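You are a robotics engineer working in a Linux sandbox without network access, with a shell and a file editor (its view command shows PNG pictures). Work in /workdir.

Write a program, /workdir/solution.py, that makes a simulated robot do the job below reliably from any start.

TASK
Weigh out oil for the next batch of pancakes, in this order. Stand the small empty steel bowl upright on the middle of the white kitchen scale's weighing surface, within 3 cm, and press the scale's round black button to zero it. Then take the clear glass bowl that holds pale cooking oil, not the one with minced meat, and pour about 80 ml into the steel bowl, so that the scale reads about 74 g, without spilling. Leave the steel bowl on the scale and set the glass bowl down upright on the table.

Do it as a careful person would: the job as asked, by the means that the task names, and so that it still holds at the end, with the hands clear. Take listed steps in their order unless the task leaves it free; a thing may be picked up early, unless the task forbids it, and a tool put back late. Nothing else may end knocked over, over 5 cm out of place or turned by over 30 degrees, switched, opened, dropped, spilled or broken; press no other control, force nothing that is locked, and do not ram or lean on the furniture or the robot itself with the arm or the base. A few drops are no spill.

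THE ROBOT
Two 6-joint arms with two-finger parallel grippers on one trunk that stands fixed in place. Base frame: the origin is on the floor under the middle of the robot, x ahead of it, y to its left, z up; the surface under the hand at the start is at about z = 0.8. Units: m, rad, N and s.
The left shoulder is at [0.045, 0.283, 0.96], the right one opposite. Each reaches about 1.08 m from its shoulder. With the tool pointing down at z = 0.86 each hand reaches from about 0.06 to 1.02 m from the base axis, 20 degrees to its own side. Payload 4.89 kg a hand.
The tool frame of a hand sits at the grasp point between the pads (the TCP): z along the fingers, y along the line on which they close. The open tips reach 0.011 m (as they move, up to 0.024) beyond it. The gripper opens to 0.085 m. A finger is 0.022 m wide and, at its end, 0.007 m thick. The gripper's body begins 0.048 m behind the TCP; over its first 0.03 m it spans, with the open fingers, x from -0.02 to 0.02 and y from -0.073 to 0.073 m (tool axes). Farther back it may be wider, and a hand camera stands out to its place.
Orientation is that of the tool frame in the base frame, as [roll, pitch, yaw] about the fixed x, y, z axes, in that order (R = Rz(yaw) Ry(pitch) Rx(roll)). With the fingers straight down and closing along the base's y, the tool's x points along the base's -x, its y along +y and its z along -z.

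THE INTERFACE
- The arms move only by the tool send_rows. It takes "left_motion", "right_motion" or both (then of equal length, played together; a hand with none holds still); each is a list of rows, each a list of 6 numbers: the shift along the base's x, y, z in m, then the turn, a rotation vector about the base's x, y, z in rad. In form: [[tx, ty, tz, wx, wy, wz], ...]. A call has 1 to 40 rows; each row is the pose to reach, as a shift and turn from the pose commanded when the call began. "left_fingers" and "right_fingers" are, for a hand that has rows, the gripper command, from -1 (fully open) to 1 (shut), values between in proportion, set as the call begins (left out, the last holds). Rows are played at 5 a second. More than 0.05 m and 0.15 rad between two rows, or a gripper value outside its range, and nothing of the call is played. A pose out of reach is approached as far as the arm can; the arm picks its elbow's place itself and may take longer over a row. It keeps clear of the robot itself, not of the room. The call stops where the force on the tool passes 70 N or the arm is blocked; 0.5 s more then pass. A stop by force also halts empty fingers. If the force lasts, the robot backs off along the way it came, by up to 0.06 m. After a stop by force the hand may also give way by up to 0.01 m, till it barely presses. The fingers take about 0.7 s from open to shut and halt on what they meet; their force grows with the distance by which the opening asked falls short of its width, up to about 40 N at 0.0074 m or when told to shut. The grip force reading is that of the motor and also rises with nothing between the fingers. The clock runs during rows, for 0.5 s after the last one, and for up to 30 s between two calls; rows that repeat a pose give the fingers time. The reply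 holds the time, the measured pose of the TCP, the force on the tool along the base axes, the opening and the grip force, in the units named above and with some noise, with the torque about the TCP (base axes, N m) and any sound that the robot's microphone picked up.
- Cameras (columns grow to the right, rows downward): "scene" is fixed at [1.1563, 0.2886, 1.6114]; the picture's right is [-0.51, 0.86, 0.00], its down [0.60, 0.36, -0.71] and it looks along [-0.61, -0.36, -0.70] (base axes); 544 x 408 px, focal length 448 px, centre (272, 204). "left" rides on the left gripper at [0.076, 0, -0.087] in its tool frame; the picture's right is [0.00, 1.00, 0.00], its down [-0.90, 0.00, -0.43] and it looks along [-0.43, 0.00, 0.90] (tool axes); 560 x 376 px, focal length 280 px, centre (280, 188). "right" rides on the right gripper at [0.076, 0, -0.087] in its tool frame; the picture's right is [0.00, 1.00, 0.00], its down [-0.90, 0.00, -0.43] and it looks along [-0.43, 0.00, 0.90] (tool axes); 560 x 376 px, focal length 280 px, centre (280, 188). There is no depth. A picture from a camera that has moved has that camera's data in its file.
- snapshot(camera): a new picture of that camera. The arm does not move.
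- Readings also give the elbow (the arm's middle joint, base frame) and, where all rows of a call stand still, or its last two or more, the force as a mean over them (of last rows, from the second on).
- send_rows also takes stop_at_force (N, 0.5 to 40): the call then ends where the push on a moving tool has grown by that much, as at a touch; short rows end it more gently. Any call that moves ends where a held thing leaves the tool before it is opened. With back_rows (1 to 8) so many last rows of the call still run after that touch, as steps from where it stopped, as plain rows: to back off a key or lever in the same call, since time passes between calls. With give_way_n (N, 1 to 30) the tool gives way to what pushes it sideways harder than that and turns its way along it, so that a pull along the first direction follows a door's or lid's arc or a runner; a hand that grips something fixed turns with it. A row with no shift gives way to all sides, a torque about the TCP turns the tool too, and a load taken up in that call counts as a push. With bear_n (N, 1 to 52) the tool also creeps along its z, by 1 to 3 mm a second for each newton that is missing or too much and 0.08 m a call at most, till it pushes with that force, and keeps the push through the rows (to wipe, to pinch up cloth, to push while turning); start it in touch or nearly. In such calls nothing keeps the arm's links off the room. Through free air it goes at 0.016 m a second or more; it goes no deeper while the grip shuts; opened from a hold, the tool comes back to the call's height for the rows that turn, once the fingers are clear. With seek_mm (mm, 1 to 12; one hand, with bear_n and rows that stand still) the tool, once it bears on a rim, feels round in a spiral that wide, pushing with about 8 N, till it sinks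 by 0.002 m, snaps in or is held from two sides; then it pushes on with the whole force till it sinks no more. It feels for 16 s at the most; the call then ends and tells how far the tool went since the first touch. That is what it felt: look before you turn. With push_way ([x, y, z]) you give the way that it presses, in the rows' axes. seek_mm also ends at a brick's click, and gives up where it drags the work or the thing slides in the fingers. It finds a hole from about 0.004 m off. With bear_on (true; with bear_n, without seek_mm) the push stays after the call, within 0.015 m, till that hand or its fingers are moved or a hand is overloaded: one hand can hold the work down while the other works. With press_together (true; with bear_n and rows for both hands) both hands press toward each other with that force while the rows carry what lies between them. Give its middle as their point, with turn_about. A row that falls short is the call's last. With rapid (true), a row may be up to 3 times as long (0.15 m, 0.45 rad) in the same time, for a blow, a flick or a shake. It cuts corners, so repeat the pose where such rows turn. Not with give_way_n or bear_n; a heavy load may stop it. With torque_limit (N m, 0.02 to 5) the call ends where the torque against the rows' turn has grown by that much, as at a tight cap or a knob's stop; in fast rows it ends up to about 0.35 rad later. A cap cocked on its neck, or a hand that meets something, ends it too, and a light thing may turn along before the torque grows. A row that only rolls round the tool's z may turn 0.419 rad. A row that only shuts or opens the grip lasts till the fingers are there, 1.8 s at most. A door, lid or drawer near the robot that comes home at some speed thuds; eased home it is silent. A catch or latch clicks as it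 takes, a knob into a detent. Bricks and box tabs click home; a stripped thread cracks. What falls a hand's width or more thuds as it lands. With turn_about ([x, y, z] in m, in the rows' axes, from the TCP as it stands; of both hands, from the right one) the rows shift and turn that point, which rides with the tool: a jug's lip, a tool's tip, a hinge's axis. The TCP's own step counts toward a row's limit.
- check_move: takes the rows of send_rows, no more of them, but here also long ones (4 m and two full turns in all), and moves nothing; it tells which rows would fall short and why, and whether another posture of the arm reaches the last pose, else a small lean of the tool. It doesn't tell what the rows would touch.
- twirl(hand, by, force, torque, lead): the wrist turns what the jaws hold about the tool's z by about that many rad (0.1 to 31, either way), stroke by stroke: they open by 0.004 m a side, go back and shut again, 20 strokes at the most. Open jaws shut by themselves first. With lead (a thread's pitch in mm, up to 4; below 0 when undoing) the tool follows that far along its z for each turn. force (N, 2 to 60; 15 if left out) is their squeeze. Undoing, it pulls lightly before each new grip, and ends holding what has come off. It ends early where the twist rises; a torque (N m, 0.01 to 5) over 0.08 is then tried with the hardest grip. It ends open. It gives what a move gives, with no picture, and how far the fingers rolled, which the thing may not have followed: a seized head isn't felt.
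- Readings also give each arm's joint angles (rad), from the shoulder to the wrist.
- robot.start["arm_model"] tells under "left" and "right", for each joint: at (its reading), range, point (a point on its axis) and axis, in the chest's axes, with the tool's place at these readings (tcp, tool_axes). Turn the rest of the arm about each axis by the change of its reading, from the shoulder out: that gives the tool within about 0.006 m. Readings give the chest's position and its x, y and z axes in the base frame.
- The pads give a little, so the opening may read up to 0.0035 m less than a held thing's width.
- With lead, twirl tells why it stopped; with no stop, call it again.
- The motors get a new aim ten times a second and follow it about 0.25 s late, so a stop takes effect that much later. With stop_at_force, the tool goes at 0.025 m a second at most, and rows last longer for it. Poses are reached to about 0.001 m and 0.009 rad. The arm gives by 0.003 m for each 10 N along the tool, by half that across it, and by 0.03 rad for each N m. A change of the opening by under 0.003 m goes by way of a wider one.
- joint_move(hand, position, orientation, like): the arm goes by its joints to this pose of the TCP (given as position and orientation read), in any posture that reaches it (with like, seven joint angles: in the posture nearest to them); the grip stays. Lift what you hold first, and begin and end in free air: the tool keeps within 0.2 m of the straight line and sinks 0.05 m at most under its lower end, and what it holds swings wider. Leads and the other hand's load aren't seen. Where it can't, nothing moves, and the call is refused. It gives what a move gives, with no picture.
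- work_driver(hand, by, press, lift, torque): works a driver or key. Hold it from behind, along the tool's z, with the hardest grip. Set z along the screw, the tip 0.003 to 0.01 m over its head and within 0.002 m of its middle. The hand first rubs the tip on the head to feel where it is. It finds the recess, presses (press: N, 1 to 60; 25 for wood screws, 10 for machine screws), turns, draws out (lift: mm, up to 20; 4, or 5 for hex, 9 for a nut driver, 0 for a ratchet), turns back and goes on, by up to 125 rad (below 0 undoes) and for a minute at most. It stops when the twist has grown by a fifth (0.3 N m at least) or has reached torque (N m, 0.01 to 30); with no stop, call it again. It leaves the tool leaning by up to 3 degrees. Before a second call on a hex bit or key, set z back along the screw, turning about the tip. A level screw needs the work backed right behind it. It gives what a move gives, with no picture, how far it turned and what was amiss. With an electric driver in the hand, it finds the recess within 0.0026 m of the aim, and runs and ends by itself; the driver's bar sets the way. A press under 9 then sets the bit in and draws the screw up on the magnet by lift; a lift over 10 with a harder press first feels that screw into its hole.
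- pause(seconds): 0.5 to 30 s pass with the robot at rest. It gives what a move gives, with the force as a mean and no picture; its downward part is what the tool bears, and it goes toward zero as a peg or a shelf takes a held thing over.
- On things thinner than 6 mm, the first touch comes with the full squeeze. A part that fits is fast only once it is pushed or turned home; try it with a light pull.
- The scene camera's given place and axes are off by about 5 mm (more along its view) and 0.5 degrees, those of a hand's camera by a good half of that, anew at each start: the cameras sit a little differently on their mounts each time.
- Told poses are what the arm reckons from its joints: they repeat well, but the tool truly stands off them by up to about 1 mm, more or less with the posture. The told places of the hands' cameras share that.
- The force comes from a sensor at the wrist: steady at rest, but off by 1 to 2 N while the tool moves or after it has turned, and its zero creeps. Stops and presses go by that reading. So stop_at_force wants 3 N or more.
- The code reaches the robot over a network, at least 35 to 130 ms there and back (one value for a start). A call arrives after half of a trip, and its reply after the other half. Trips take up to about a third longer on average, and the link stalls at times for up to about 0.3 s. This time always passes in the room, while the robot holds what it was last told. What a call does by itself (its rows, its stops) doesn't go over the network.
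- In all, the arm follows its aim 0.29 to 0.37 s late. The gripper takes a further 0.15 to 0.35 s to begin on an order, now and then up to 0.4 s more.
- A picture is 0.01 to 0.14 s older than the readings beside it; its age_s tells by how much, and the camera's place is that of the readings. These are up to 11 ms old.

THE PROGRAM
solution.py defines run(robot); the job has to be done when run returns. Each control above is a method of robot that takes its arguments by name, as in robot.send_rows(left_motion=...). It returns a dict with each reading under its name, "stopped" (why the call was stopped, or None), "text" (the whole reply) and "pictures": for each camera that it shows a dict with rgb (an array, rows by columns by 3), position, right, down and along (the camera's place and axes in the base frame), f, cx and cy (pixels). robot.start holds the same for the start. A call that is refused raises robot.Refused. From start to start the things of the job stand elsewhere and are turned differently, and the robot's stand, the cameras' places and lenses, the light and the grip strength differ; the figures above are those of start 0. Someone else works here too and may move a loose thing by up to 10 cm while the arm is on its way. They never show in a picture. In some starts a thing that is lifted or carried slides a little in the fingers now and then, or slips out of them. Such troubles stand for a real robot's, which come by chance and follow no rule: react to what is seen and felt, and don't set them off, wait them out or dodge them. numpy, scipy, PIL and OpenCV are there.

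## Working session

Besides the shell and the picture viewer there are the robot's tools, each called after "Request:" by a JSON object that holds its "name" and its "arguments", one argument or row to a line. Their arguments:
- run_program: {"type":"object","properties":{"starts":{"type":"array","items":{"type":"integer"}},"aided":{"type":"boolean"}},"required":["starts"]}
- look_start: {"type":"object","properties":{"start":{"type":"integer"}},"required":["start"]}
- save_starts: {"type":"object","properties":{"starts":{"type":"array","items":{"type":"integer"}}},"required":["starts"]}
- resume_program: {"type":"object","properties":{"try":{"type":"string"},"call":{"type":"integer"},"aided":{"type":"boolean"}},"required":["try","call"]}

Start 0 reads:
time: 0.0
left_position: [0.5088, 0.2352, 1.1514]
left_orientation: [3.141, 0.0, -3.141]
left_ft_force: [0.0, 0.0, 0.0]
left_torque: [0.0, 0.0, 0.0]
left_gripper_width: 0.0852
left_finger_force: 0.0
left_joint angles: [0.11, -0.059, 0.0, 1.607, 1.546, 1.571, 0.11]
left_elbow: [0.0341, 0.4161, 1.384]
right_position: [0.5177, -0.2149, 1.1609]
right_orientation: [3.14, 0.0, 3.14]
right_ft_force: [0.0, 0.0, 0.0]
right_torque: [0.0, 0.0, 0.0]
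right_gripper_width: 0.0852
right_finger_force: 0.0
right_joint angles: [0.15, -0.019, 0.0, 1.545, 1.525, 1.569, 0.152]
right_elbow: [0.051, -0.414, 1.385]
chest position: [-0.0001, 0.0001, 0.9601]
chest axes: [[1.0, -0.0002, 0.0], [0.0002, 1.0, 0.0], [0.0, 0.0, 1.0]]
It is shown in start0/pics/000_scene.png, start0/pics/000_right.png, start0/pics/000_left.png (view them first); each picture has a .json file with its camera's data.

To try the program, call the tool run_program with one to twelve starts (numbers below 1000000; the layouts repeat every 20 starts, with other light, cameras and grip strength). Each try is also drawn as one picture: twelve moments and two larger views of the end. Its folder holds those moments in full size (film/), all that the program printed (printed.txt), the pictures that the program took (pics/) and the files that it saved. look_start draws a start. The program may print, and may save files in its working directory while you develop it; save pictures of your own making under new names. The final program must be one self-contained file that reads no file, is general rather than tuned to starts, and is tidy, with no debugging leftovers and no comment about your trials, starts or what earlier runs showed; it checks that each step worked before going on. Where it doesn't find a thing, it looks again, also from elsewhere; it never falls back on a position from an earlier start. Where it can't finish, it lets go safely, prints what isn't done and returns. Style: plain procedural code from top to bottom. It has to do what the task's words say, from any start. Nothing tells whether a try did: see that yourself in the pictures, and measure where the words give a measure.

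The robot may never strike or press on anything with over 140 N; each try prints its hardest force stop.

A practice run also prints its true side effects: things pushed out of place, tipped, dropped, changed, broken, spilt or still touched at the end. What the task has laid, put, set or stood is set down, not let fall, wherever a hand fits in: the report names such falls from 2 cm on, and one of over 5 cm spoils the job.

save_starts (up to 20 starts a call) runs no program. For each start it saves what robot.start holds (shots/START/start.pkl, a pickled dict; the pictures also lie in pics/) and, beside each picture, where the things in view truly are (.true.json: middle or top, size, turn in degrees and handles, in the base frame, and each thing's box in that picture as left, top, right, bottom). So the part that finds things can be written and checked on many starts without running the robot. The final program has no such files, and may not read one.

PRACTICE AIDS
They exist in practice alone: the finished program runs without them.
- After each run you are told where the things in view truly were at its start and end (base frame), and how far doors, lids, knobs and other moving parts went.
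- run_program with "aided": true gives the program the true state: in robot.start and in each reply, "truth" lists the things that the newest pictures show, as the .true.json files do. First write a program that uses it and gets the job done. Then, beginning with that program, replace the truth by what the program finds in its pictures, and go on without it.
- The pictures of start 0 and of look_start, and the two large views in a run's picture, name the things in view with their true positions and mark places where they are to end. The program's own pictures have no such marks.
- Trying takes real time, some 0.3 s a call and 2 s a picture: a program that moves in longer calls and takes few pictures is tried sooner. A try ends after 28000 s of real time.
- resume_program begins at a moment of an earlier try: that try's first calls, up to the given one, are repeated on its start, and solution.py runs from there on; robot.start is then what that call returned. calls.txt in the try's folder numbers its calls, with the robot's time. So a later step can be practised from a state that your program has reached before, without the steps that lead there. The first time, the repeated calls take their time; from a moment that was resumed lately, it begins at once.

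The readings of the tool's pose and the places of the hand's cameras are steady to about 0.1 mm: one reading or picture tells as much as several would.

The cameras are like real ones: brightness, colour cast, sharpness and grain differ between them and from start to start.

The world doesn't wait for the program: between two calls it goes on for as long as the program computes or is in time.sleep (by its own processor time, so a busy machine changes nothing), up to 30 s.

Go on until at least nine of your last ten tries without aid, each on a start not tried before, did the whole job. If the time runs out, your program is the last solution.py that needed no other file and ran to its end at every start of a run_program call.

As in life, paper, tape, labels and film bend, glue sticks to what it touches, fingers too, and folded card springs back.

```bash
cd /workdir; ls -laR . | head -50; cat start0/pics/*.json; nproc; free -g; python3 -V; pip list 2>/dev/null
```

```text
.:
total 16
drwxr-xr-x  4 agent agent 4096 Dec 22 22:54 .
drwxr-xr-x 22 root  root  4096 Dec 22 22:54 ..
drwxr-xr-x  2 agent agent 4096 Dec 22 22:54 pics
drwxr-xr-x  3 agent agent 4096 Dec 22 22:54 start0

./pics:
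total 8
drwxr-xr-x 2 agent agent 4096 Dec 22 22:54 .
drwxr-xr-x 4 agent agent 4096 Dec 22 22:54 ..

./start0:
total 12
drwxr-xr-x 3 agent agent 4096 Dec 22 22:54 .
drwxr-xr-x 4 agent agent 4096 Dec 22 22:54 ..
drwxr-xr-x 2 agent agent 4096 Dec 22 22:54 pics

./start0/pics:
total 1032
drwxr-xr-x 2 agent agent   4096 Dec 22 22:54 .
drwxr-xr-x 3 agent agent   4096 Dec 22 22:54 ..
-rw-r--r-- 1 agent agent    196 Jan  1  1970 000_left.json
-rw-r--r-- 1 agent agent 327018 Jan  1  1970 000_left.png
-rw-r--r-- 1 agent agent    197 Jan  1  1970 000_right.json
-rw-r--r-- 1 agent agent 330691 Jan  1  1970 000_right.png
-rw-r--r-- 1 agent agent    197 Jan  1  1970 000_scene.json
-rw-r--r-- 1 agent agent 373585 Jan  1  1970 000_scene.png
{"position": [0.4317, 0.2357, 1.2386], "right": [0.0016, 1.0, -0.0002], "down": [0.9022, -0.0014, 0.4313], "along": [0.4313, -0.001, -0.9022], "f": 279.6, "cx": 280.0, "cy": 188.0, "age_s": 0.033}{"position": [0.4412, -0.2153, 1.2466], "right": [0.0036, 1.0, 0.0013], "down": [0.9022, -0.0039, 0.4312], "along": [0.4312, -0.0005, -0.9023], "f": 279.6, "cx": 280.0, "cy": 188.0, "age_s": 0.037}{"position": [1.1563, 0.2886, 1.6114], "right": [-0.5107, 0.8598, 0.0], "down": [0.6039, 0.3587, -0.7118], "along": [-0.612, -0.3635, -0.7024], "f": 447.7, "cx": 272.0, "cy": 204.0, "age_s": 0.108}2
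               total        used        free      shared  buff/cache   available
Mem:               3           0           3           0           0           3
Swap:              0           0           0
Python 3.13.15
```

View /workdir/start0/pics/000_scene.png

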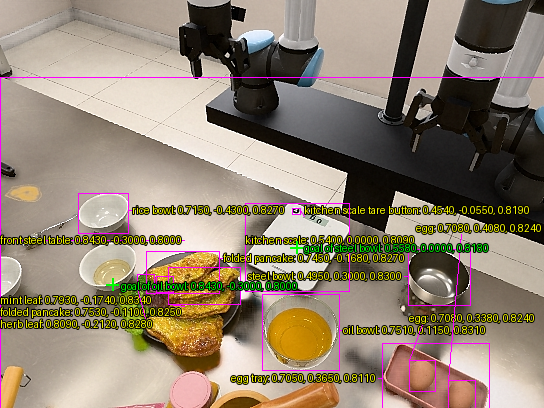

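View /workdir/start0/pics/000_right.png

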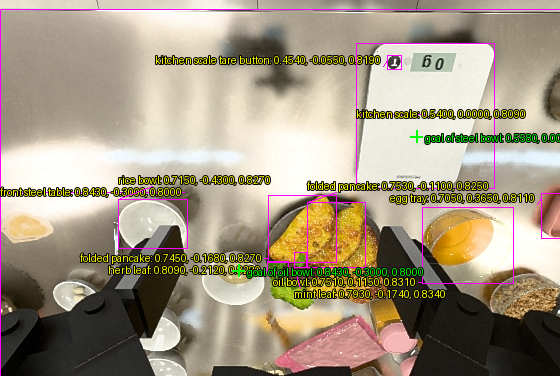

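View /workdir/start0/pics/000_left.png

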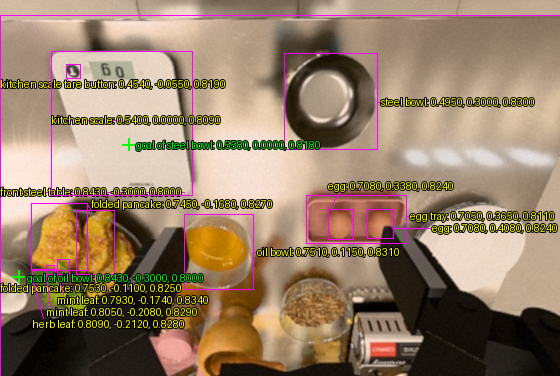

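Request:
{"name": "save_starts", "arguments": {
  "starts": [0,1,2,3,4,5,6,7,8,9,10,11,12,13,14,15,16,17,18,19]
}}

```text
shots/0: start.pkl, pics/000_scene.true.json, pics/000_right.true.json, pics/000_left.true.json
shots/1: start.pkl, pics/000_scene.true.json, pics/000_right.true.json, pics/000_left.true.json
shots/2: start.pkl, pics/000_scene.true.json, pics/000_right.true.json, pics/000_left.true.json
shots/3: start.pkl, pics/000_scene.true.json, pics/000_right.true.json, pics/000_left.true.json
shots/4: start.pkl, pics/000_scene.true.json, pics/000_right.true.json, pics/000_left.true.json
shots/5: start.pkl, pics/000_scene.true.json, pics/000_right.true.json, pics/000_left.true.json
shots/6: start.pkl, pics/000_scene.true.json, pics/000_right.true.json, pics/000_left.true.json
shots/7: start.pkl, pics/000_scene.true.json, pics/000_right.true.json, pics/000_left.true.json
shots/8: start.pkl, pics/000_scene.true.json, pics/000_right.true.json, pics/000_left.true.json
shots/9: start.pkl, pics/000_scene.true.json, pics/000_right.true.json, pics/000_left.true.json
shots/10: start.pkl, pics/000_scene.true.json, pics/000_right.true.json, pics/000_left.true.json
shots/11: start.pkl, pics/000_scene.true.json, pics/000_right.true.json, pics/000_left.true.json
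shots/12: start.pkl, pics/000_scene.true.json, pics/000_right.true.json, pics/000_left.true.json
shots/13: start.pkl, pics/000_scene.true.json, pics/000_right.true.json, pics/000_left.true.json
shots/14: start.pkl, pics/000_scene.true.json, pics/000_right.true.json, pics/000_left.true.json
shots/15: start.pkl, pics/000_scene.true.json, pics/000_right.true.json, pics/000_left.true.json
shots/16: start.pkl, pics/000_scene.true.json, pics/000_right.true.json, pics/000_left.true.json
shots/17: start.pkl, pics/000_scene.true.json, pics/000_right.true.json, pics/000_left.true.json
shots/18: start.pkl, pics/000_scene.true.json, pics/000_right.true.json, pics/000_left.true.json
shots/19: start.pkl, pics/000_scene.true.json, pics/000_right.true.json, pics/000_left.true.json
```

```bash
cd /workdir; ls -R shots/0; cat shots/0/pics/000_scene.true.json; echo; cat shots/0/pics/000_left.true.json; echo; python3 -c "
import pickle,pprint
s=pickle.load(open('shots/0/start.pkl','rb'))
for k,v in s.items():
    if k=='pictures':
        for c,p in v.items(): print(c,{a:(b if a!='rgb' else b.shape) for a,b in p.items()})
    else: print(k, v)
"; python3 -c "import cv2,scipy,numpy,PIL; print(cv2.__version__,scipy.__version__,numpy.__version__,PIL.__version__)"; python3 -c "import matplotlib"; python3 -c "import torch"; python3 -c "import sklearn"; which gcc g++ cc
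```

```text
shots/0:
pics
start.pkl

shots/0/pics:
000_left.json
000_left.png
000_left.true.json
000_right.json
000_right.png
000_right.true.json
000_scene.json
000_scene.png
000_scene.true.json
{"time_s": 0.0, "things": [{"name": "steel bowl", "centre": [0.495, 0.3, 0.83], "size": [0.122, 0.119, 0.061], "yaw": -83.0, "tilt": 0, "foot_top_z": [0.8, 0.861], "box": [408, 249, 470, 305]}, {"name": "kitchen scale pan", "top": [0.558, 0.0, 0.818], "size": [0.146, 0.14], "yaw": -90.0}, {"name": "kitchen scale tare button", "centre": [0.454, -0.055, 0.819], "handles": [[0.454, -0.055, 0.821]], "moves": "slides", "axis": [0.0, 0.0, -1.0], "now": -0.0, "shut_open": [0.0, 0.002], "box": [292, 208, 300, 214]}, {"name": "oil bowl", "centre": [0.751, 0.115, 0.831], "size": [0.14, 0.136, 0.062], "yaw": -93.0, "tilt": 0, "foot_top_z": [0.8, 0.862], "box": [262, 294, 339, 370]}, {"name": "front steel table", "top": [0.843, -0.3, 0.8], "size": [1.96, 0.867], "yaw": -90.0, "box": [0, 77, 544, 408]}, {"name": "egg", "centre": [0.708, 0.338, 0.824], "size": [0.043, 0.043, 0.057], "yaw": -103.0, "tilt": 94, "foot_top_z": [0.793, 0.854], "box": [409, 360, 435, 391]}, {"name": "folded pancake", "centre": [0.745, -0.168, 0.827], "corners": [[0.81, -0.195, 0.82], [0.706, -0.12, 0.828], [0.673, -0.142, 0.826], [0.787, -0.23, 0.823]], "top_z": 0.84, "box": [146, 251, 219, 293]}, {"name": "kitchen scale", "centre": [0.54, 0.0, 0.809], "size": [0.17, 0.22, 0.018], "yaw": -90.0, "tilt": 0, "foot_top_z": [0.8, 0.818], "box": [245, 203, 349, 291]}, {"name": "egg tray", "centre": [0.705, 0.365, 0.811], "size": [0.17, 0.09, 0.022], "yaw": -90.0, "tilt": 0, "foot_top_z": [0.8, 0.822], "box": [382, 343, 489, 408]}, {"name": "egg", "centre": [0.708, 0.408, 0.824], "size": [0.043, 0.043, 0.057], "yaw": -103.0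, "tilt": 94, "foot_top_z": [0.793, 0.854], "box": [448, 380, 475, 408]}, {"name": "folded pancake", "centre": [0.753, -0.11, 0.825], "corners": [[0.815, -0.148, 0.821], [0.691, -0.072, 0.824], [0.69, -0.1, 0.823], [0.812, -0.168, 0.812]], "top_z": 0.845, "box": [168, 267, 240, 304]}, {"name": "mint leaf", "centre": [0.793, -0.174, 0.834], "size": [0.041, 0.016, 0.003], "yaw": 167.0, "tilt": 15, "foot_top_z": [0.827, 0.84], "box": [156, 276, 173, 292]}, {"name": "mint leaf", "centre": [0.805, -0.208, 0.829], "size": [0.019, 0.011, 0.002], "yaw": -14.0, "tilt": 15, "foot_top_z": [0.826, 0.831]}, {"name": "herb leaf", "centre": [0.809, -0.212, 0.828], "size": [0.052, 0.026, 0.003], "yaw": -83.0, "tilt": 15, "foot_top_z": [0.819, 0.838], "box": [137, 274, 154, 288]}, {"name": "rice bowl", "centre": [0.715, -0.43, 0.827], "size": [0.114, 0.111, 0.053], "yaw": -90.0, "tilt": 0, "foot_top_z": [0.8, 0.853], "box": [78, 193, 128, 233]}]}
{"time_s": 0.0, "things": [{"name": "steel bowl", "centre": [0.495, 0.3, 0.83], "size": [0.122, 0.119, 0.061], "yaw": -83.0, "tilt": 0, "foot_top_z": [0.8, 0.861], "box": [284, 53, 377, 149]}, {"name": "kitchen scale pan", "top": [0.558, 0.0, 0.818], "size": [0.146, 0.14], "yaw": -90.0}, {"name": "kitchen scale tare button", "centre": [0.454, -0.055, 0.819], "handles": [[0.454, -0.055, 0.821]], "moves": "slides", "axis": [0.0, 0.0, -1.0], "now": -0.0, "shut_open": [0.0, 0.002], "box": [66, 64, 80, 78]}, {"name": "oil bowl", "centre": [0.751, 0.115, 0.831], "size": [0.14, 0.136, 0.062], "yaw": -93.0, "tilt": 0, "foot_top_z": [0.8, 0.862], "box": [184, 214, 253, 289]}, {"name": "front steel table", "top": [0.843, -0.3, 0.8], "size": [1.96, 0.867], "yaw": -90.0, "box": [0, 15, 560, 376]}, {"name": "egg", "centre": [0.708, 0.338, 0.824], "size": [0.043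, 0.043, 0.057], "yaw": -103.0, "tilt": 94, "foot_top_z": [0.793, 0.854], "box": [328, 209, 353, 239]}, {"name": "folded pancake", "centre": [0.745, -0.168, 0.827], "corners": [[0.81, -0.195, 0.82], [0.706, -0.12, 0.828], [0.673, -0.142, 0.826], [0.787, -0.23, 0.823]], "top_z": 0.84, "box": [31, 203, 87, 270]}, {"name": "kitchen scale", "centre": [0.54, 0.0, 0.809], "size": [0.17, 0.22, 0.018], "yaw": -90.0, "tilt": 0, "foot_top_z": [0.8, 0.818], "box": [51, 51, 192, 195]}, {"name": "egg tray", "centre": [0.705, 0.365, 0.811], "size": [0.17, 0.09, 0.022], "yaw": -90.0, "tilt": 0, "foot_top_z": [0.8, 0.822], "box": [306, 195, 406, 243]}, {"name": "egg", "centre": [0.708, 0.408, 0.824], "size": [0.043, 0.043, 0.057], "yaw": -103.0, "tilt": 94, "foot_top_z": [0.793, 0.854], "box": [367, 209, 393, 238]}, {"name": "folded pancake", "centre": [0.753, -0.11, 0.825], "corners": [[0.815, -0.148, 0.821], [0.691, -0.072, 0.824], [0.69, -0.1, 0.823], [0.812, -0.168, 0.812]], "top_z": 0.845, "box": [76, 210, 114, 274]}, {"name": "mint leaf", "centre": [0.793, -0.174, 0.834], "size": [0.041, 0.016, 0.003], "yaw": 167.0, "tilt": 15, "foot_top_z": [0.827, 0.84], "box": [57, 259, 69, 274]}, {"name": "mint leaf", "centre": [0.805, -0.208, 0.829], "size": [0.019, 0.011, 0.002], "yaw": -14.0, "tilt": 15, "foot_top_z": [0.826, 0.831], "box": [46, 265, 54, 274]}, {"name": "herb leaf", "centre": [0.809, -0.212, 0.828], "size": [0.052, 0.026, 0.003], "yaw": -83.0, "tilt": 15, "foot_top_z": [0.819, 0.838], "box": [32, 269, 55, 279]}, {"name": "rice bowl", "centre": [0.715, -0.43, 0.827], "size": [0.114, 0.111, 0.053], "yaw": -90.0, "tilt": 0, "foot_top_z": [0.8, 0.853]}]}
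stopped None
text time: 0.0
left_position: [0.5088, 0.2352, 1.1514]
left_orientation: [3.141, 0.0, -3.141]
left_ft_force: [0.0, 0.0, 0.0]
left_torque: [0.0, 0.0, 0.0]
left_gripper_width: 0.0852
left_finger_force: 0.0
left_joint angles: [0.11, -0.059, 0.0, 1.607, 1.546, 1.571, 0.11]
left_elbow: [0.0341, 0.4161, 1.384]
right_position: [0.5177, -0.2149, 1.1609]
right_orientation: [3.14, 0.0, 3.14]
right_ft_force: [0.0, 0.0, 0.0]
right_torque: [0.0, 0.0, 0.0]
right_gripper_width: 0.0852
right_finger_force: 0.0
right_joint angles: [0.15, -0.019, 0.0, 1.545, 1.525, 1.569, 0.152]
right_elbow: [0.051, -0.414, 1.385]
chest position: [-0.0001, 0.0001, 0.9601]
chest axes: [[1.0, -0.0002, 0.0], [0.0002, 1.0, 0.0], [0.0, 0.0, 1.0]]
time 0.0
left_position [0.5088, 0.2352, 1.1514]
left_orientation [3.141, 0.0, -3.141]
left_ft_force [0.0, 0.0, 0.0]
left_torque [0.0, 0.0, 0.0]
left_gripper_width 0.0852
left_finger_force 0.0
left_joint angles [0.11, -0.059, 0.0, 1.607, 1.546, 1.571, 0.11]
left_elbow [0.0341, 0.4161, 1.384]
right_position [0.5177, -0.2149, 1.1609]
right_orientation [3.14, 0.0, 3.14]
right_ft_force [0.0, 0.0, 0.0]
right_torque [0.0, 0.0, 0.0]
right_gripper_width 0.0852
right_finger_force 0.0
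right_joint angles [0.15, -0.019, 0.0, 1.545, 1.525, 1.569, 0.152]
right_elbow [0.051, -0.414, 1.385]
chest position [-0.0001, 0.0001, 0.9601]
chest axes [[1.0, -0.0002, 0.0], [0.0002, 1.0, 0.0], [0.0, 0.0, 1.0]]
scene {'position': array([1.1563, 0.2886, 1.6114]), 'right': array([-0.5107,  0.8598,  0.    ]), 'down': array([ 0.6039,  0.3587, -0.7118]), 'along': array([-0.612 , -0.3635, -0.7024]), 'f': 447.7, 'cx': 272.0, 'cy': 204.0, 'age_s': 0.108, 'rgb': (408, 544, 3)}
right {'position': array([ 0.4412, -0.2153,  1.2466]), 'right': array([0.0036, 1.    , 0.0013]), 'down': array([ 0.9022, -0.0039,  0.4312]), 'along': array([ 4.312e-01, -5.000e-04, -9.023e-01]), 'f': 279.6, 'cx': 280.0, 'cy': 188.0, 'age_s': 0.037, 'rgb': (376, 560, 3)}
left {'position': array([0.4317, 0.2357, 1.2386]), 'right': array([ 1.6e-03,  1.0e+00, -2.0e-04]), 'down': array([ 0.9022, -0.0014,  0.4313]), 'along': array([ 0.4313, -0.001 , -0.9022]), 'f': 279.6, 'cx': 280.0, 'cy': 188.0, 'age_s': 0.033, 'rgb': (376, 560, 3)}
arm_model {'left': {'at': [0.11065, -0.05986, 0.0, 1.60675, 1.54689, 1.5708, 0.11048], 'range': [[-2.96706, 2.96706], [-1.65806, 1.95477], [0.0, 0.0], [0.03491, 2.86234], [-1.15192, 4.76475], [-2.96706, 2.96706], [-3.05433, 3.05433]], 'point': [[0.06, 0.42, 0.0], [0.0448, 0.2828, 0.0], [0.0448, 0.2828, 0.0], [0.034, 0.4158, 0.4242], [0.4235, 0.3726, 0.4336], [0.4094, 0.2463, 0.4336], [0.5088, 0.2353, 0.3336]], 'axis': [[0.0, 0.0, -1.0], [0.1105, 0.9939, 0.0], [0.0, 0.0, 0.0], [0.1105, 0.9939, 0.0], [-0.1105, -0.9939, 0.0], [0.9939, -0.1105, -0.0001], [0.0001, 0.0, 1.0]], 'slides': [False, False, False, False, False, False, False], 'tcp': [0.5088, 0.2353, 0.1915], 'tool_axes': [[-1.0, 0.0001, 0.0001], [0.0001, 1.0, 0.0], [-0.0001, 0.0, -1.0]]}, 'right': {'at': [0.15045, -0.01902, 0.0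, 1.54374, 1.52472, 1.56923, 0.15237], 'range': [[-2.96706, 2.96706], [-1.65806, 1.95477], [0.0, 0.0], [0.03491, 2.86234], [-1.15192, 4.76475], [-2.96706, 2.96706], [-3.05433, 3.05433]], 'point': [[0.06, -0.42, 0.0], [0.0393, -0.2836, 0.0], [0.0393, -0.2836, 0.0], [0.051, -0.4143, 0.4249], [0.4381, -0.3556, 0.4429], [0.4191, -0.2301, 0.4429], [0.5179, -0.2149, 0.3429]], 'axis': [[0.0, 0.0, 1.0], [-0.1498, 0.9887, 0.0], [0.0, 0.0, 0.0], [-0.1498, 0.9887, 0.0], [0.1498, -0.9887, 0.0], [-0.9887, -0.1498, 0.0002], [-0.0004, 0.0015, -1.0]], 'slides': [False, False, False, False, False, False, False], 'tcp': [0.5179, -0.2147, 0.2009], 'tool_axes': [[-1.0, 0.0019, 0.0004], [0.0019, 1.0, 0.0015], [-0.0004, 0.0015, -1.0]]}}
4.12.0 1.16.1 2.3.5 12.3.0Traceback (most recent call last):
  File "<string>", line 1, in <module>
    import matplotlib
ModuleNotFoundError: No module named 'matplotlib'
Traceback (most recent call last):
  File "<string>", line 1, in <module>
    import torch
ModuleNotFoundError: No module named 'torch'
Traceback (most recent call last):
  File "<string>", line 1, in <module>
    import sklearn
ModuleNotFoundError: No module named 'sklearn'
which: no gcc in (/usr/local/sbin:/usr/local/bin:/usr/sbin:/usr/bin:/sbin:/bin)
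which: no g++ in (/usr/local/sbin:/usr/local/bin:/usr/sbin:/usr/bin:/sbin:/bin)
which: no cc in (/usr/local/sbin:/usr/local/bin:/usr/sbin:/usr/bin:/sbin:/bin)
```

```bash
cd /workdir; mkdir -p dev out; cat > dev/mont.py <<'E'
import cv2,numpy as np,sys
def mont(files,out,cols=3,scale=1.0,labels=None):
    ims=[]
    for i,f in enumerate(files):
        im=cv2.imread(f) if isinstance(f,str) else f.copy()
        if scale!=1: im=cv2.resize(im,None,fx=scale,fy=scale,interpolation=cv2.INTER_CUBIC if scale>1 else cv2.INTER_AREA)
        if labels: cv2.putText(im,str(labels[i]),(5,20),0,0.6,(0,0,255),2)
        ims.append(im)
    H=max(i.shape[0] for i in ims);W=max(i.shape[1] for i in ims)
    rows=(len(ims)+cols-1)//cols
    M=np.zeros((rows*H,cols*W,3),np.uint8)
    for k,im in enumerate(ims):
        r,c=divmod(k,cols);M[r*H:r*H+im.shape[0],c*W:c*W+im.shape[1]]=im
    cv2.imwrite(out,M)
E
python3 -c "
import sys; sys.path.insert(0,'dev')
from mont import mont
for k in range(5):
    fs=[];ls=[]
    for s in range(4*k,4*k+4):
        for c in ['scene','right','left']:
            fs.append(f'shots/{s}/pics/000_{c}.png');ls.append(f'{s} {c}')
    mont(fs,f'out/m{k}.png',3,1,ls)
import json,pickle
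for s in range(20):
    T={}
    for c in ['scene','right','left']:
        for t in json.load(open(f'shots/{s}/pics/000_{c}.true.json'))['things']: T[t['name']]=t
    st=pickle.load(open(f'shots/{s}/start.pkl','rb'))
    print(s,st['left_position'],st['right_position'],st['chest position'],st['pictures']['scene']['position'],st['pictures']['scene']['f'],st['pictures']['left']['f'])
    for n,t in T.items():
        if any(w in n for w in ['bowl','scale','table','tray']): print('   ',n,t.get('centre',t.get('top')),t.get('size'),t.get('yaw'))
    print('   others',[n for n in T if not any(w in n for w in ['bowl','scale','table','tray'])])
"
```

```text
0 [0.5088, 0.2352, 1.1514] [0.5177, -0.2149, 1.1609] [-0.0001, 0.0001, 0.9601] [1.1563 0.2886 1.6114] 447.7 279.6
    steel bowl [0.495, 0.3, 0.83] [0.122, 0.119, 0.061] -83.0
    kitchen scale pan [0.558, 0.0, 0.818] [0.146, 0.14] -90.0
    kitchen scale tare button [0.454, -0.055, 0.819] None None
    oil bowl [0.751, 0.115, 0.831] [0.14, 0.136, 0.062] -93.0
    front steel table [0.843, -0.3, 0.8] [1.96, 0.867] -90.0
    kitchen scale [0.54, 0.0, 0.809] [0.17, 0.22, 0.018] -90.0
    egg tray [0.705, 0.365, 0.811] [0.17, 0.09, 0.022] -90.0
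    rice bowl [0.715, -0.43, 0.827] [0.114, 0.111, 0.053] -90.0
   others ['egg', 'folded pancake', 'mint leaf', 'herb leaf']
1 [0.5221, 0.3846, 1.1076] [0.5376, -0.1572, 1.1551] [-0.0002, -0.0, 0.9601] [ 1.0066 -0.6096  1.47  ] 418.5 279.6
    steel bowl [0.449, 0.396, 0.83] [0.122, 0.119, 0.061] -54.0
    kitchen scale pan [0.558, 0.0, 0.818] [0.146, 0.14] -90.0
    kitchen scale tare button [0.454, -0.055, 0.819] None None
    oil bowl [0.741, 0.185, 0.831] [0.14, 0.136, 0.062] -171.0
    front steel table [0.844, -0.3, 0.8] [1.96, 0.867] -90.0
    egg tray [0.705, 0.365, 0.811] [0.17, 0.09, 0.022] -90.0
    kitchen scale [0.54, 0.0, 0.809] [0.17, 0.22, 0.018] -90.0
   others ['egg', 'folded pancake', 'mint leaf', 'side plate', 'speckled plate']
2 [0.5566, 0.3181, 1.1657] [0.601, -0.1847, 1.1089] [0.0001, 0.0, 0.9599] [ 1.4569 -0.2195  1.7412] 560.5 279.6
    steel bowl [0.436, 0.323, 0.83] [0.122, 0.119, 0.061] -93.0
    kitchen scale pan [0.508, 0.05, 0.818] [0.146, 0.14] -90.0
    kitchen scale tare button [0.404, -0.005, 0.819] None None
    oil bowl [0.79, 0.129, 0.831] [0.14, 0.136, 0.062] -90.0
    front steel table [0.793, -0.25, 0.8] [1.96, 0.867] -90.0
    sauce bowl [0.777, -0.25, 0.83] [0.115, 0.112, 0.059] -90.0
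   others ['folded pancake', 'mint leaf', 'herb leaf', 'perilla leaf', 'speckled plate']
3 [0.4883, 0.2753, 1.1282] [0.5425, -0.1395, 1.1268] [0.0001, 0.0, 0.9601] [1.03   0.4614 1.5504] 444.7 279.6
    steel bowl [0.41, 0.29, 0.83] [0.122, 0.119, 0.061] -174.0
    kitchen scale pan [0.508, 0.05, 0.818] [0.146, 0.14] -90.0
    kitchen scale tare button [0.404, -0.005, 0.819] None None
    oil bowl [0.789, 0.129, 0.831] [0.14, 0.136, 0.062] -90.0
    front steel table [0.794, -0.25, 0.8] [1.96, 0.867] -90.0
    kitchen scale [0.49, 0.05, 0.809] [0.17, 0.22, 0.018] -90.0
   others ['folded pancake', 'mint leaf', 'egg', 'herb leaf', 'speckled plate', 'perilla leaf']
4 [0.516, 0.2199, 1.1448] [0.5295, -0.1841, 1.1396] [0.0001, 0.0001, 0.96] [ 1.2103 -0.3893  1.4487] 466.9 279.6
    steel bowl [0.497, 0.223, 0.83] [0.122, 0.119, 0.061] 30.0
    kitchen scale pan [0.558, 0.0, 0.818] [0.146, 0.14] -90.0
    kitchen scale tare button [0.454, -0.055, 0.819] None None
    oil bowl [0.748, 0.105, 0.831] [0.14, 0.136, 0.062] -166.0
    front steel table [0.844, -0.3, 0.8] [1.96, 0.867] -90.0
    kitchen scale [0.54, 0.0, 0.809] [0.17, 0.22, 0.018] -90.0
    egg tray [0.705, 0.365, 0.811] [0.17, 0.09, 0.022] -90.0
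   others ['folded pancake', 'egg', 'mint leaf', 'herb leaf', 'speckled plate']
5 [0.546, 0.387, 1.0944] [0.5459, -0.1286, 1.1154] [0.0001, 0.0001, 0.96] [0.9369 0.7109 1.5487] 424.9 279.6
    steel bowl [0.353, 0.463, 0.83] [0.122, 0.119, 0.061] 32.0
    kitchen scale pan [0.458, 0.0, 0.818] [0.146, 0.14] -90.0
    oil bowl [0.739, 0.079, 0.831] [0.14, 0.136, 0.062] -90.0
    front steel table [0.744, -0.3, 0.8] [1.96, 0.867] -90.0
    egg tray [0.605, 0.365, 0.811] [0.17, 0.09, 0.022] -90.0
    kitchen scale [0.44, 0.0, 0.809] [0.17, 0.22, 0.018] -90.0
   others ['egg', 'folded pancake', 'mint leaf', 'speckled plate', 'herb leaf', 'perilla leaf']
6 [0.6067, 0.3299, 1.1237] [0.5221, -0.2036, 1.117] [0.0001, 0.0, 0.96] [0.1507 0.4248 1.7464] 391.5 279.6
    steel bowl [0.499, 0.313, 0.83] [0.122, 0.119, 0.061] 81.0
    kitchen scale pan [0.508, -0.05, 0.818] [0.146, 0.14] -90.0
    kitchen scale tare button [0.404, -0.105, 0.819] None None
    oil bowl [0.789, 0.029, 0.831] [0.14, 0.136, 0.062] -90.0
    front steel table [0.793, -0.35, 0.8] [1.96, 0.867] -90.0
    egg tray [0.655, 0.315, 0.811] [0.17, 0.09, 0.022] -90.0
    kitchen scale [0.49, -0.05, 0.809] [0.17, 0.22, 0.018] -90.0
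   others ['egg', 'folded pancake', 'mint leaf', 'speckled plate', 'side plate']
7 [0.5196, 0.209, 1.1173] [0.5515, -0.2672, 1.1171] [-0.0001, -0.0, 0.9601] [ 0.8656 -0.6036  1.571 ] 453.9 279.6
    steel bowl [0.647, 0.178, 0.83] [0.122, 0.119, 0.061] 80.0
    kitchen scale pan [0.558, 0.0, 0.818] [0.146, 0.14] -90.0
    kitchen scale tare button [0.454, -0.055, 0.819] None None
    oil bowl [0.839, 0.079, 0.831] [0.14, 0.136, 0.062] -90.0
    front steel table [0.843, -0.3, 0.8] [1.96, 0.867] -90.0
    kitchen scale [0.54, 0.0, 0.809] [0.17, 0.22, 0.018] -90.0
    rice bowl [0.715, -0.43, 0.827] [0.114, 0.111, 0.053] -90.0
    egg tray [0.705, 0.365, 0.811] [0.17, 0.09, 0.022] -90.0
    sauce bowl [0.827, -0.3, 0.83] [0.115, 0.112, 0.059] -90.0
   others ['folded pancake', 'egg', 'mint leaf', 'herb leaf']
8 [0.4411, 0.3456, 1.1732] [0.4742, 0.0025, 1.1131] [0.0, 0.0, 0.9599] [ 1.0592 -0.4318  1.4876] 438.1 279.6
    steel bowl [0.365, 0.515, 0.83] [0.122, 0.119, 0.061] -70.0
    kitchen scale pan [0.458, 0.05, 0.818] [0.146, 0.14] -90.0
    kitchen scale tare button [0.354, -0.005, 0.819] None None
    oil bowl [0.739, 0.129, 0.831] [0.14, 0.136, 0.062] -90.0
    front steel table [0.744, -0.25, 0.8] [1.96, 0.867] -90.0
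    kitchen scale [0.44, 0.05, 0.809] [0.17, 0.22, 0.018] -90.0
   others ['folded pancake', 'speckled plate', 'mint leaf', 'egg', 'perilla leaf']
9 [0.585, 0.3155, 1.1609] [0.5429, -0.1381, 1.0954] [0.0001, -0.0001, 0.9599] [0.9712 0.5255 1.6494] 436.4 279.6
    steel bowl [0.45, 0.365, 0.83] [0.122, 0.119, 0.061] 136.0
    kitchen scale pan [0.508, 0.0, 0.818] [0.146, 0.14] -90.0
    oil bowl [0.687, 0.105, 0.831] [0.14, 0.136, 0.062] -92.0
    kitchen scale [0.49, 0.0, 0.809] [0.17, 0.22, 0.018] -90.0
    egg tray [0.655, 0.365, 0.811] [0.17, 0.09, 0.022] -90.0
   others ['folded pancake', 'mint leaf', 'speckled plate', 'egg', 'herb leaf', 'perilla leaf']
10 [0.5286, 0.1868, 1.0956] [0.5255, -0.1957, 1.1354] [0.0001, -0.0002, 0.9602] [1.132  0.0964 1.633 ] 465.3 279.6
    steel bowl [0.422, 0.209, 0.83] [0.122, 0.119, 0.061] 60.0
    kitchen scale pan [0.508, -0.05, 0.818] [0.146, 0.14] -90.0
    kitchen scale tare button [0.404, -0.105, 0.819] None None
    oil bowl [0.789, 0.029, 0.831] [0.14, 0.136, 0.062] -90.0
    front steel table [0.793, -0.35, 0.8] [1.96, 0.867] -90.0
    egg tray [0.655, 0.315, 0.811] [0.17, 0.09, 0.022] -90.0
    kitchen scale [0.49, -0.05, 0.809] [0.17, 0.22, 0.018] -90.0
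   others ['egg', 'folded pancake', 'mint leaf', 'speckled plate', 'herb leaf']
11 [0.4765, 0.2955, 1.1885] [0.5356, -0.1642, 1.0955] [-0.0, -0.0, 0.9599] [1.2676 0.2655 1.4535] 446.8 279.6
    steel bowl [0.398, 0.334, 0.83] [0.122, 0.119, 0.061] 164.0
    kitchen scale pan [0.508, 0.0, 0.818] [0.146, 0.14] -90.0
    kitchen scale tare button [0.404, -0.055, 0.819] None None
    oil bowl [0.789, 0.079, 0.831] [0.14, 0.136, 0.062] -90.0
    front steel table [0.793, -0.3, 0.8] [1.96, 0.867] -90.0
    kitchen scale [0.49, 0.0, 0.809] [0.17, 0.22, 0.018] -90.0
   others ['folded pancake', 'mint leaf', 'speckled plate', 'herb leaf', 'perilla leaf']
12 [0.5139, 0.2246, 1.1986] [0.5366, -0.1635, 1.1491] [0.0001, -0.0001, 0.9604] [1.2036 0.0368 1.7127] 431.0 279.6
    steel bowl [0.515, 0.382, 0.83] [0.122, 0.119, 0.061] 29.0
    kitchen scale pan [0.558, -0.05, 0.818] [0.146, 0.14] -90.0
    kitchen scale tare button [0.454, -0.105, 0.819] None None
    oil bowl [0.839, 0.029, 0.831] [0.14, 0.136, 0.062] -90.0
    front steel table [0.844, -0.35, 0.8] [1.96, 0.867] -90.0
    kitchen scale [0.54, -0.05, 0.809] [0.17, 0.22, 0.018] -90.0
   others ['folded pancake', 'mint leaf', 'speckled plate', 'egg', 'herb leaf', 'perilla leaf']
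13 [0.4748, 0.2975, 1.1973] [0.5337, -0.1715, 1.114] [0.0001, -0.0, 0.96] [0.9802 0.5091 1.657 ] 434.3 279.6
    steel bowl [0.467, 0.376, 0.83] [0.122, 0.119, 0.061] -82.0
    kitchen scale pan [0.508, 0.0, 0.818] [0.146, 0.14] -90.0
    kitchen scale tare button [0.404, -0.055, 0.819] None None
    oil bowl [0.789, 0.079, 0.831] [0.14, 0.136, 0.062] -90.0
    front steel table [0.793, -0.3, 0.8] [1.96, 0.867] -90.0
    kitchen scale [0.49, 0.0, 0.809] [0.17, 0.22, 0.018] -90.0
   others ['folded pancake', 'mint leaf', 'herb leaf', 'speckled plate', 'perilla leaf']
14 [0.6003, 0.3641, 1.1214] [0.5498, -0.1062, 1.0906] [-0.0001, -0.0, 0.9603] [ 1.1445 -0.4273  1.4764] 442.5 279.6
    steel bowl [0.435, 0.432, 0.83] [0.122, 0.119, 0.061] 83.0
    kitchen scale pan [0.508, 0.0, 0.818] [0.146, 0.14] -90.0
    kitchen scale tare button [0.404, -0.055, 0.819] None None
    oil bowl [0.789, 0.079, 0.831] [0.14, 0.136, 0.062] -90.0
    kitchen scale [0.49, 0.0, 0.809] [0.17, 0.22, 0.018] -90.0
    egg tray [0.655, 0.365, 0.811] [0.17, 0.09, 0.022] -90.0
   others ['egg', 'folded pancake', 'mint leaf', 'speckled plate', 'herb leaf', 'perilla leaf']
15 [0.5359, 0.3407, 1.1587] [0.5476, -0.1214, 1.1189] [0.0, -0.0002, 0.9601] [0.782  0.6495 1.6214] 445.2 279.6
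    steel bowl [0.433, 0.346, 0.83] [0.122, 0.119, 0.061] -82.0
    kitchen scale pan [0.508, 0.0, 0.818] [0.146, 0.14] -90.0
    kitchen scale tare button [0.404, -0.055, 0.819] None None
    oil bowl [0.789, 0.079, 0.831] [0.14, 0.136, 0.062] -90.0
    kitchen scale [0.49, 0.0, 0.809] [0.17, 0.22, 0.018] -90.0
    egg tray [0.655, 0.365, 0.811] [0.17, 0.09, 0.022] -90.0
   others ['folded pancake', 'mint leaf', 'egg', 'speckled plate', 'herb leaf', 'perilla leaf']
16 [0.4988, 0.255, 1.1818] [0.5443, -0.1364, 1.1246] [0.0001, 0.0, 0.9599] [ 1.0422 -0.8527  1.7371] 560.5 279.6
    steel bowl [0.462, 0.184, 0.83] [0.122, 0.119, 0.061] 175.0
    kitchen scale pan [0.508, 0.0, 0.818] [0.146, 0.14] -90.0
    kitchen scale tare button [0.404, -0.055, 0.819] None None
    oil bowl [0.637, 0.182, 0.831] [0.14, 0.136, 0.062] -13.0
    front steel table [0.794, -0.3, 0.8] [1.96, 0.867] -90.0
    kitchen scale [0.49, 0.0, 0.809] [0.17, 0.22, 0.018] -90.0
   others ['folded pancake', 'mint leaf', 'speckled plate', 'herb leaf', 'perilla leaf']
17 [0.4879, 0.2759, 1.1751] [0.5514, -0.0992, 1.1017] [-0.0, 0.0001, 0.9601] [ 1.2086 -0.0486  1.5105] 502.7 279.6
    steel bowl [0.405, 0.273, 0.83] [0.122, 0.119, 0.061] -134.0
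    kitchen scale pan [0.508, 0.05, 0.818] [0.146, 0.14] -90.0
    kitchen scale tare button [0.404, -0.005, 0.819] None None
    oil bowl [0.718, 0.185, 0.831] [0.14, 0.136, 0.062] 87.0
    front steel table [0.793, -0.25, 0.8] [1.96, 0.867] -90.0
    kitchen scale [0.49, 0.05, 0.809] [0.17, 0.22, 0.018] -90.0
   others ['folded pancake', 'mint leaf', 'speckled plate', 'herb leaf', 'perilla leaf']
18 [0.5825, 0.3232, 1.1615] [0.5302, -0.1804, 1.1274] [-0.0, 0.0, 0.96] [1.1874 0.4472 1.4193] 469.8 279.6
    steel bowl [0.507, 0.3, 0.83] [0.122, 0.119, 0.061] 19.0
    kitchen scale pan [0.508, 0.0, 0.818] [0.146, 0.14] -90.0
    kitchen scale tare button [0.404, -0.055, 0.819] None None
    oil bowl [0.789, 0.079, 0.831] [0.14, 0.136, 0.062] -90.0
    front steel table [0.794, -0.3, 0.8] [1.96, 0.867] -90.0
    egg tray [0.655, 0.365, 0.811] [0.17, 0.09, 0.022] -90.0
    kitchen scale [0.49, 0.0, 0.809] [0.17, 0.22, 0.018] -90.0
   others ['folded pancake', 'egg', 'mint leaf', 'herb leaf', 'speckled plate']
19 [0.5053, 0.2433, 1.1986] [0.6022, -0.1989, 1.1] [0.0001, -0.0, 0.96] [0.9119 0.5127 1.6334] 479.1 279.6
    steel bowl [0.524, 0.275, 0.83] [0.122, 0.119, 0.061] 165.0
    kitchen scale pan [0.508, 0.0, 0.818] [0.146, 0.14] -90.0
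    kitchen scale tare button [0.404, -0.055, 0.819] None None
    oil bowl [0.705, 0.126, 0.831] [0.14, 0.136, 0.062] 91.0
    front steel table [0.793, -0.3, 0.8] [1.96, 0.867] -90.0
   others ['folded pancake', 'mint leaf', 'herb leaf', 'perilla leaf', 'speckled plate']
```

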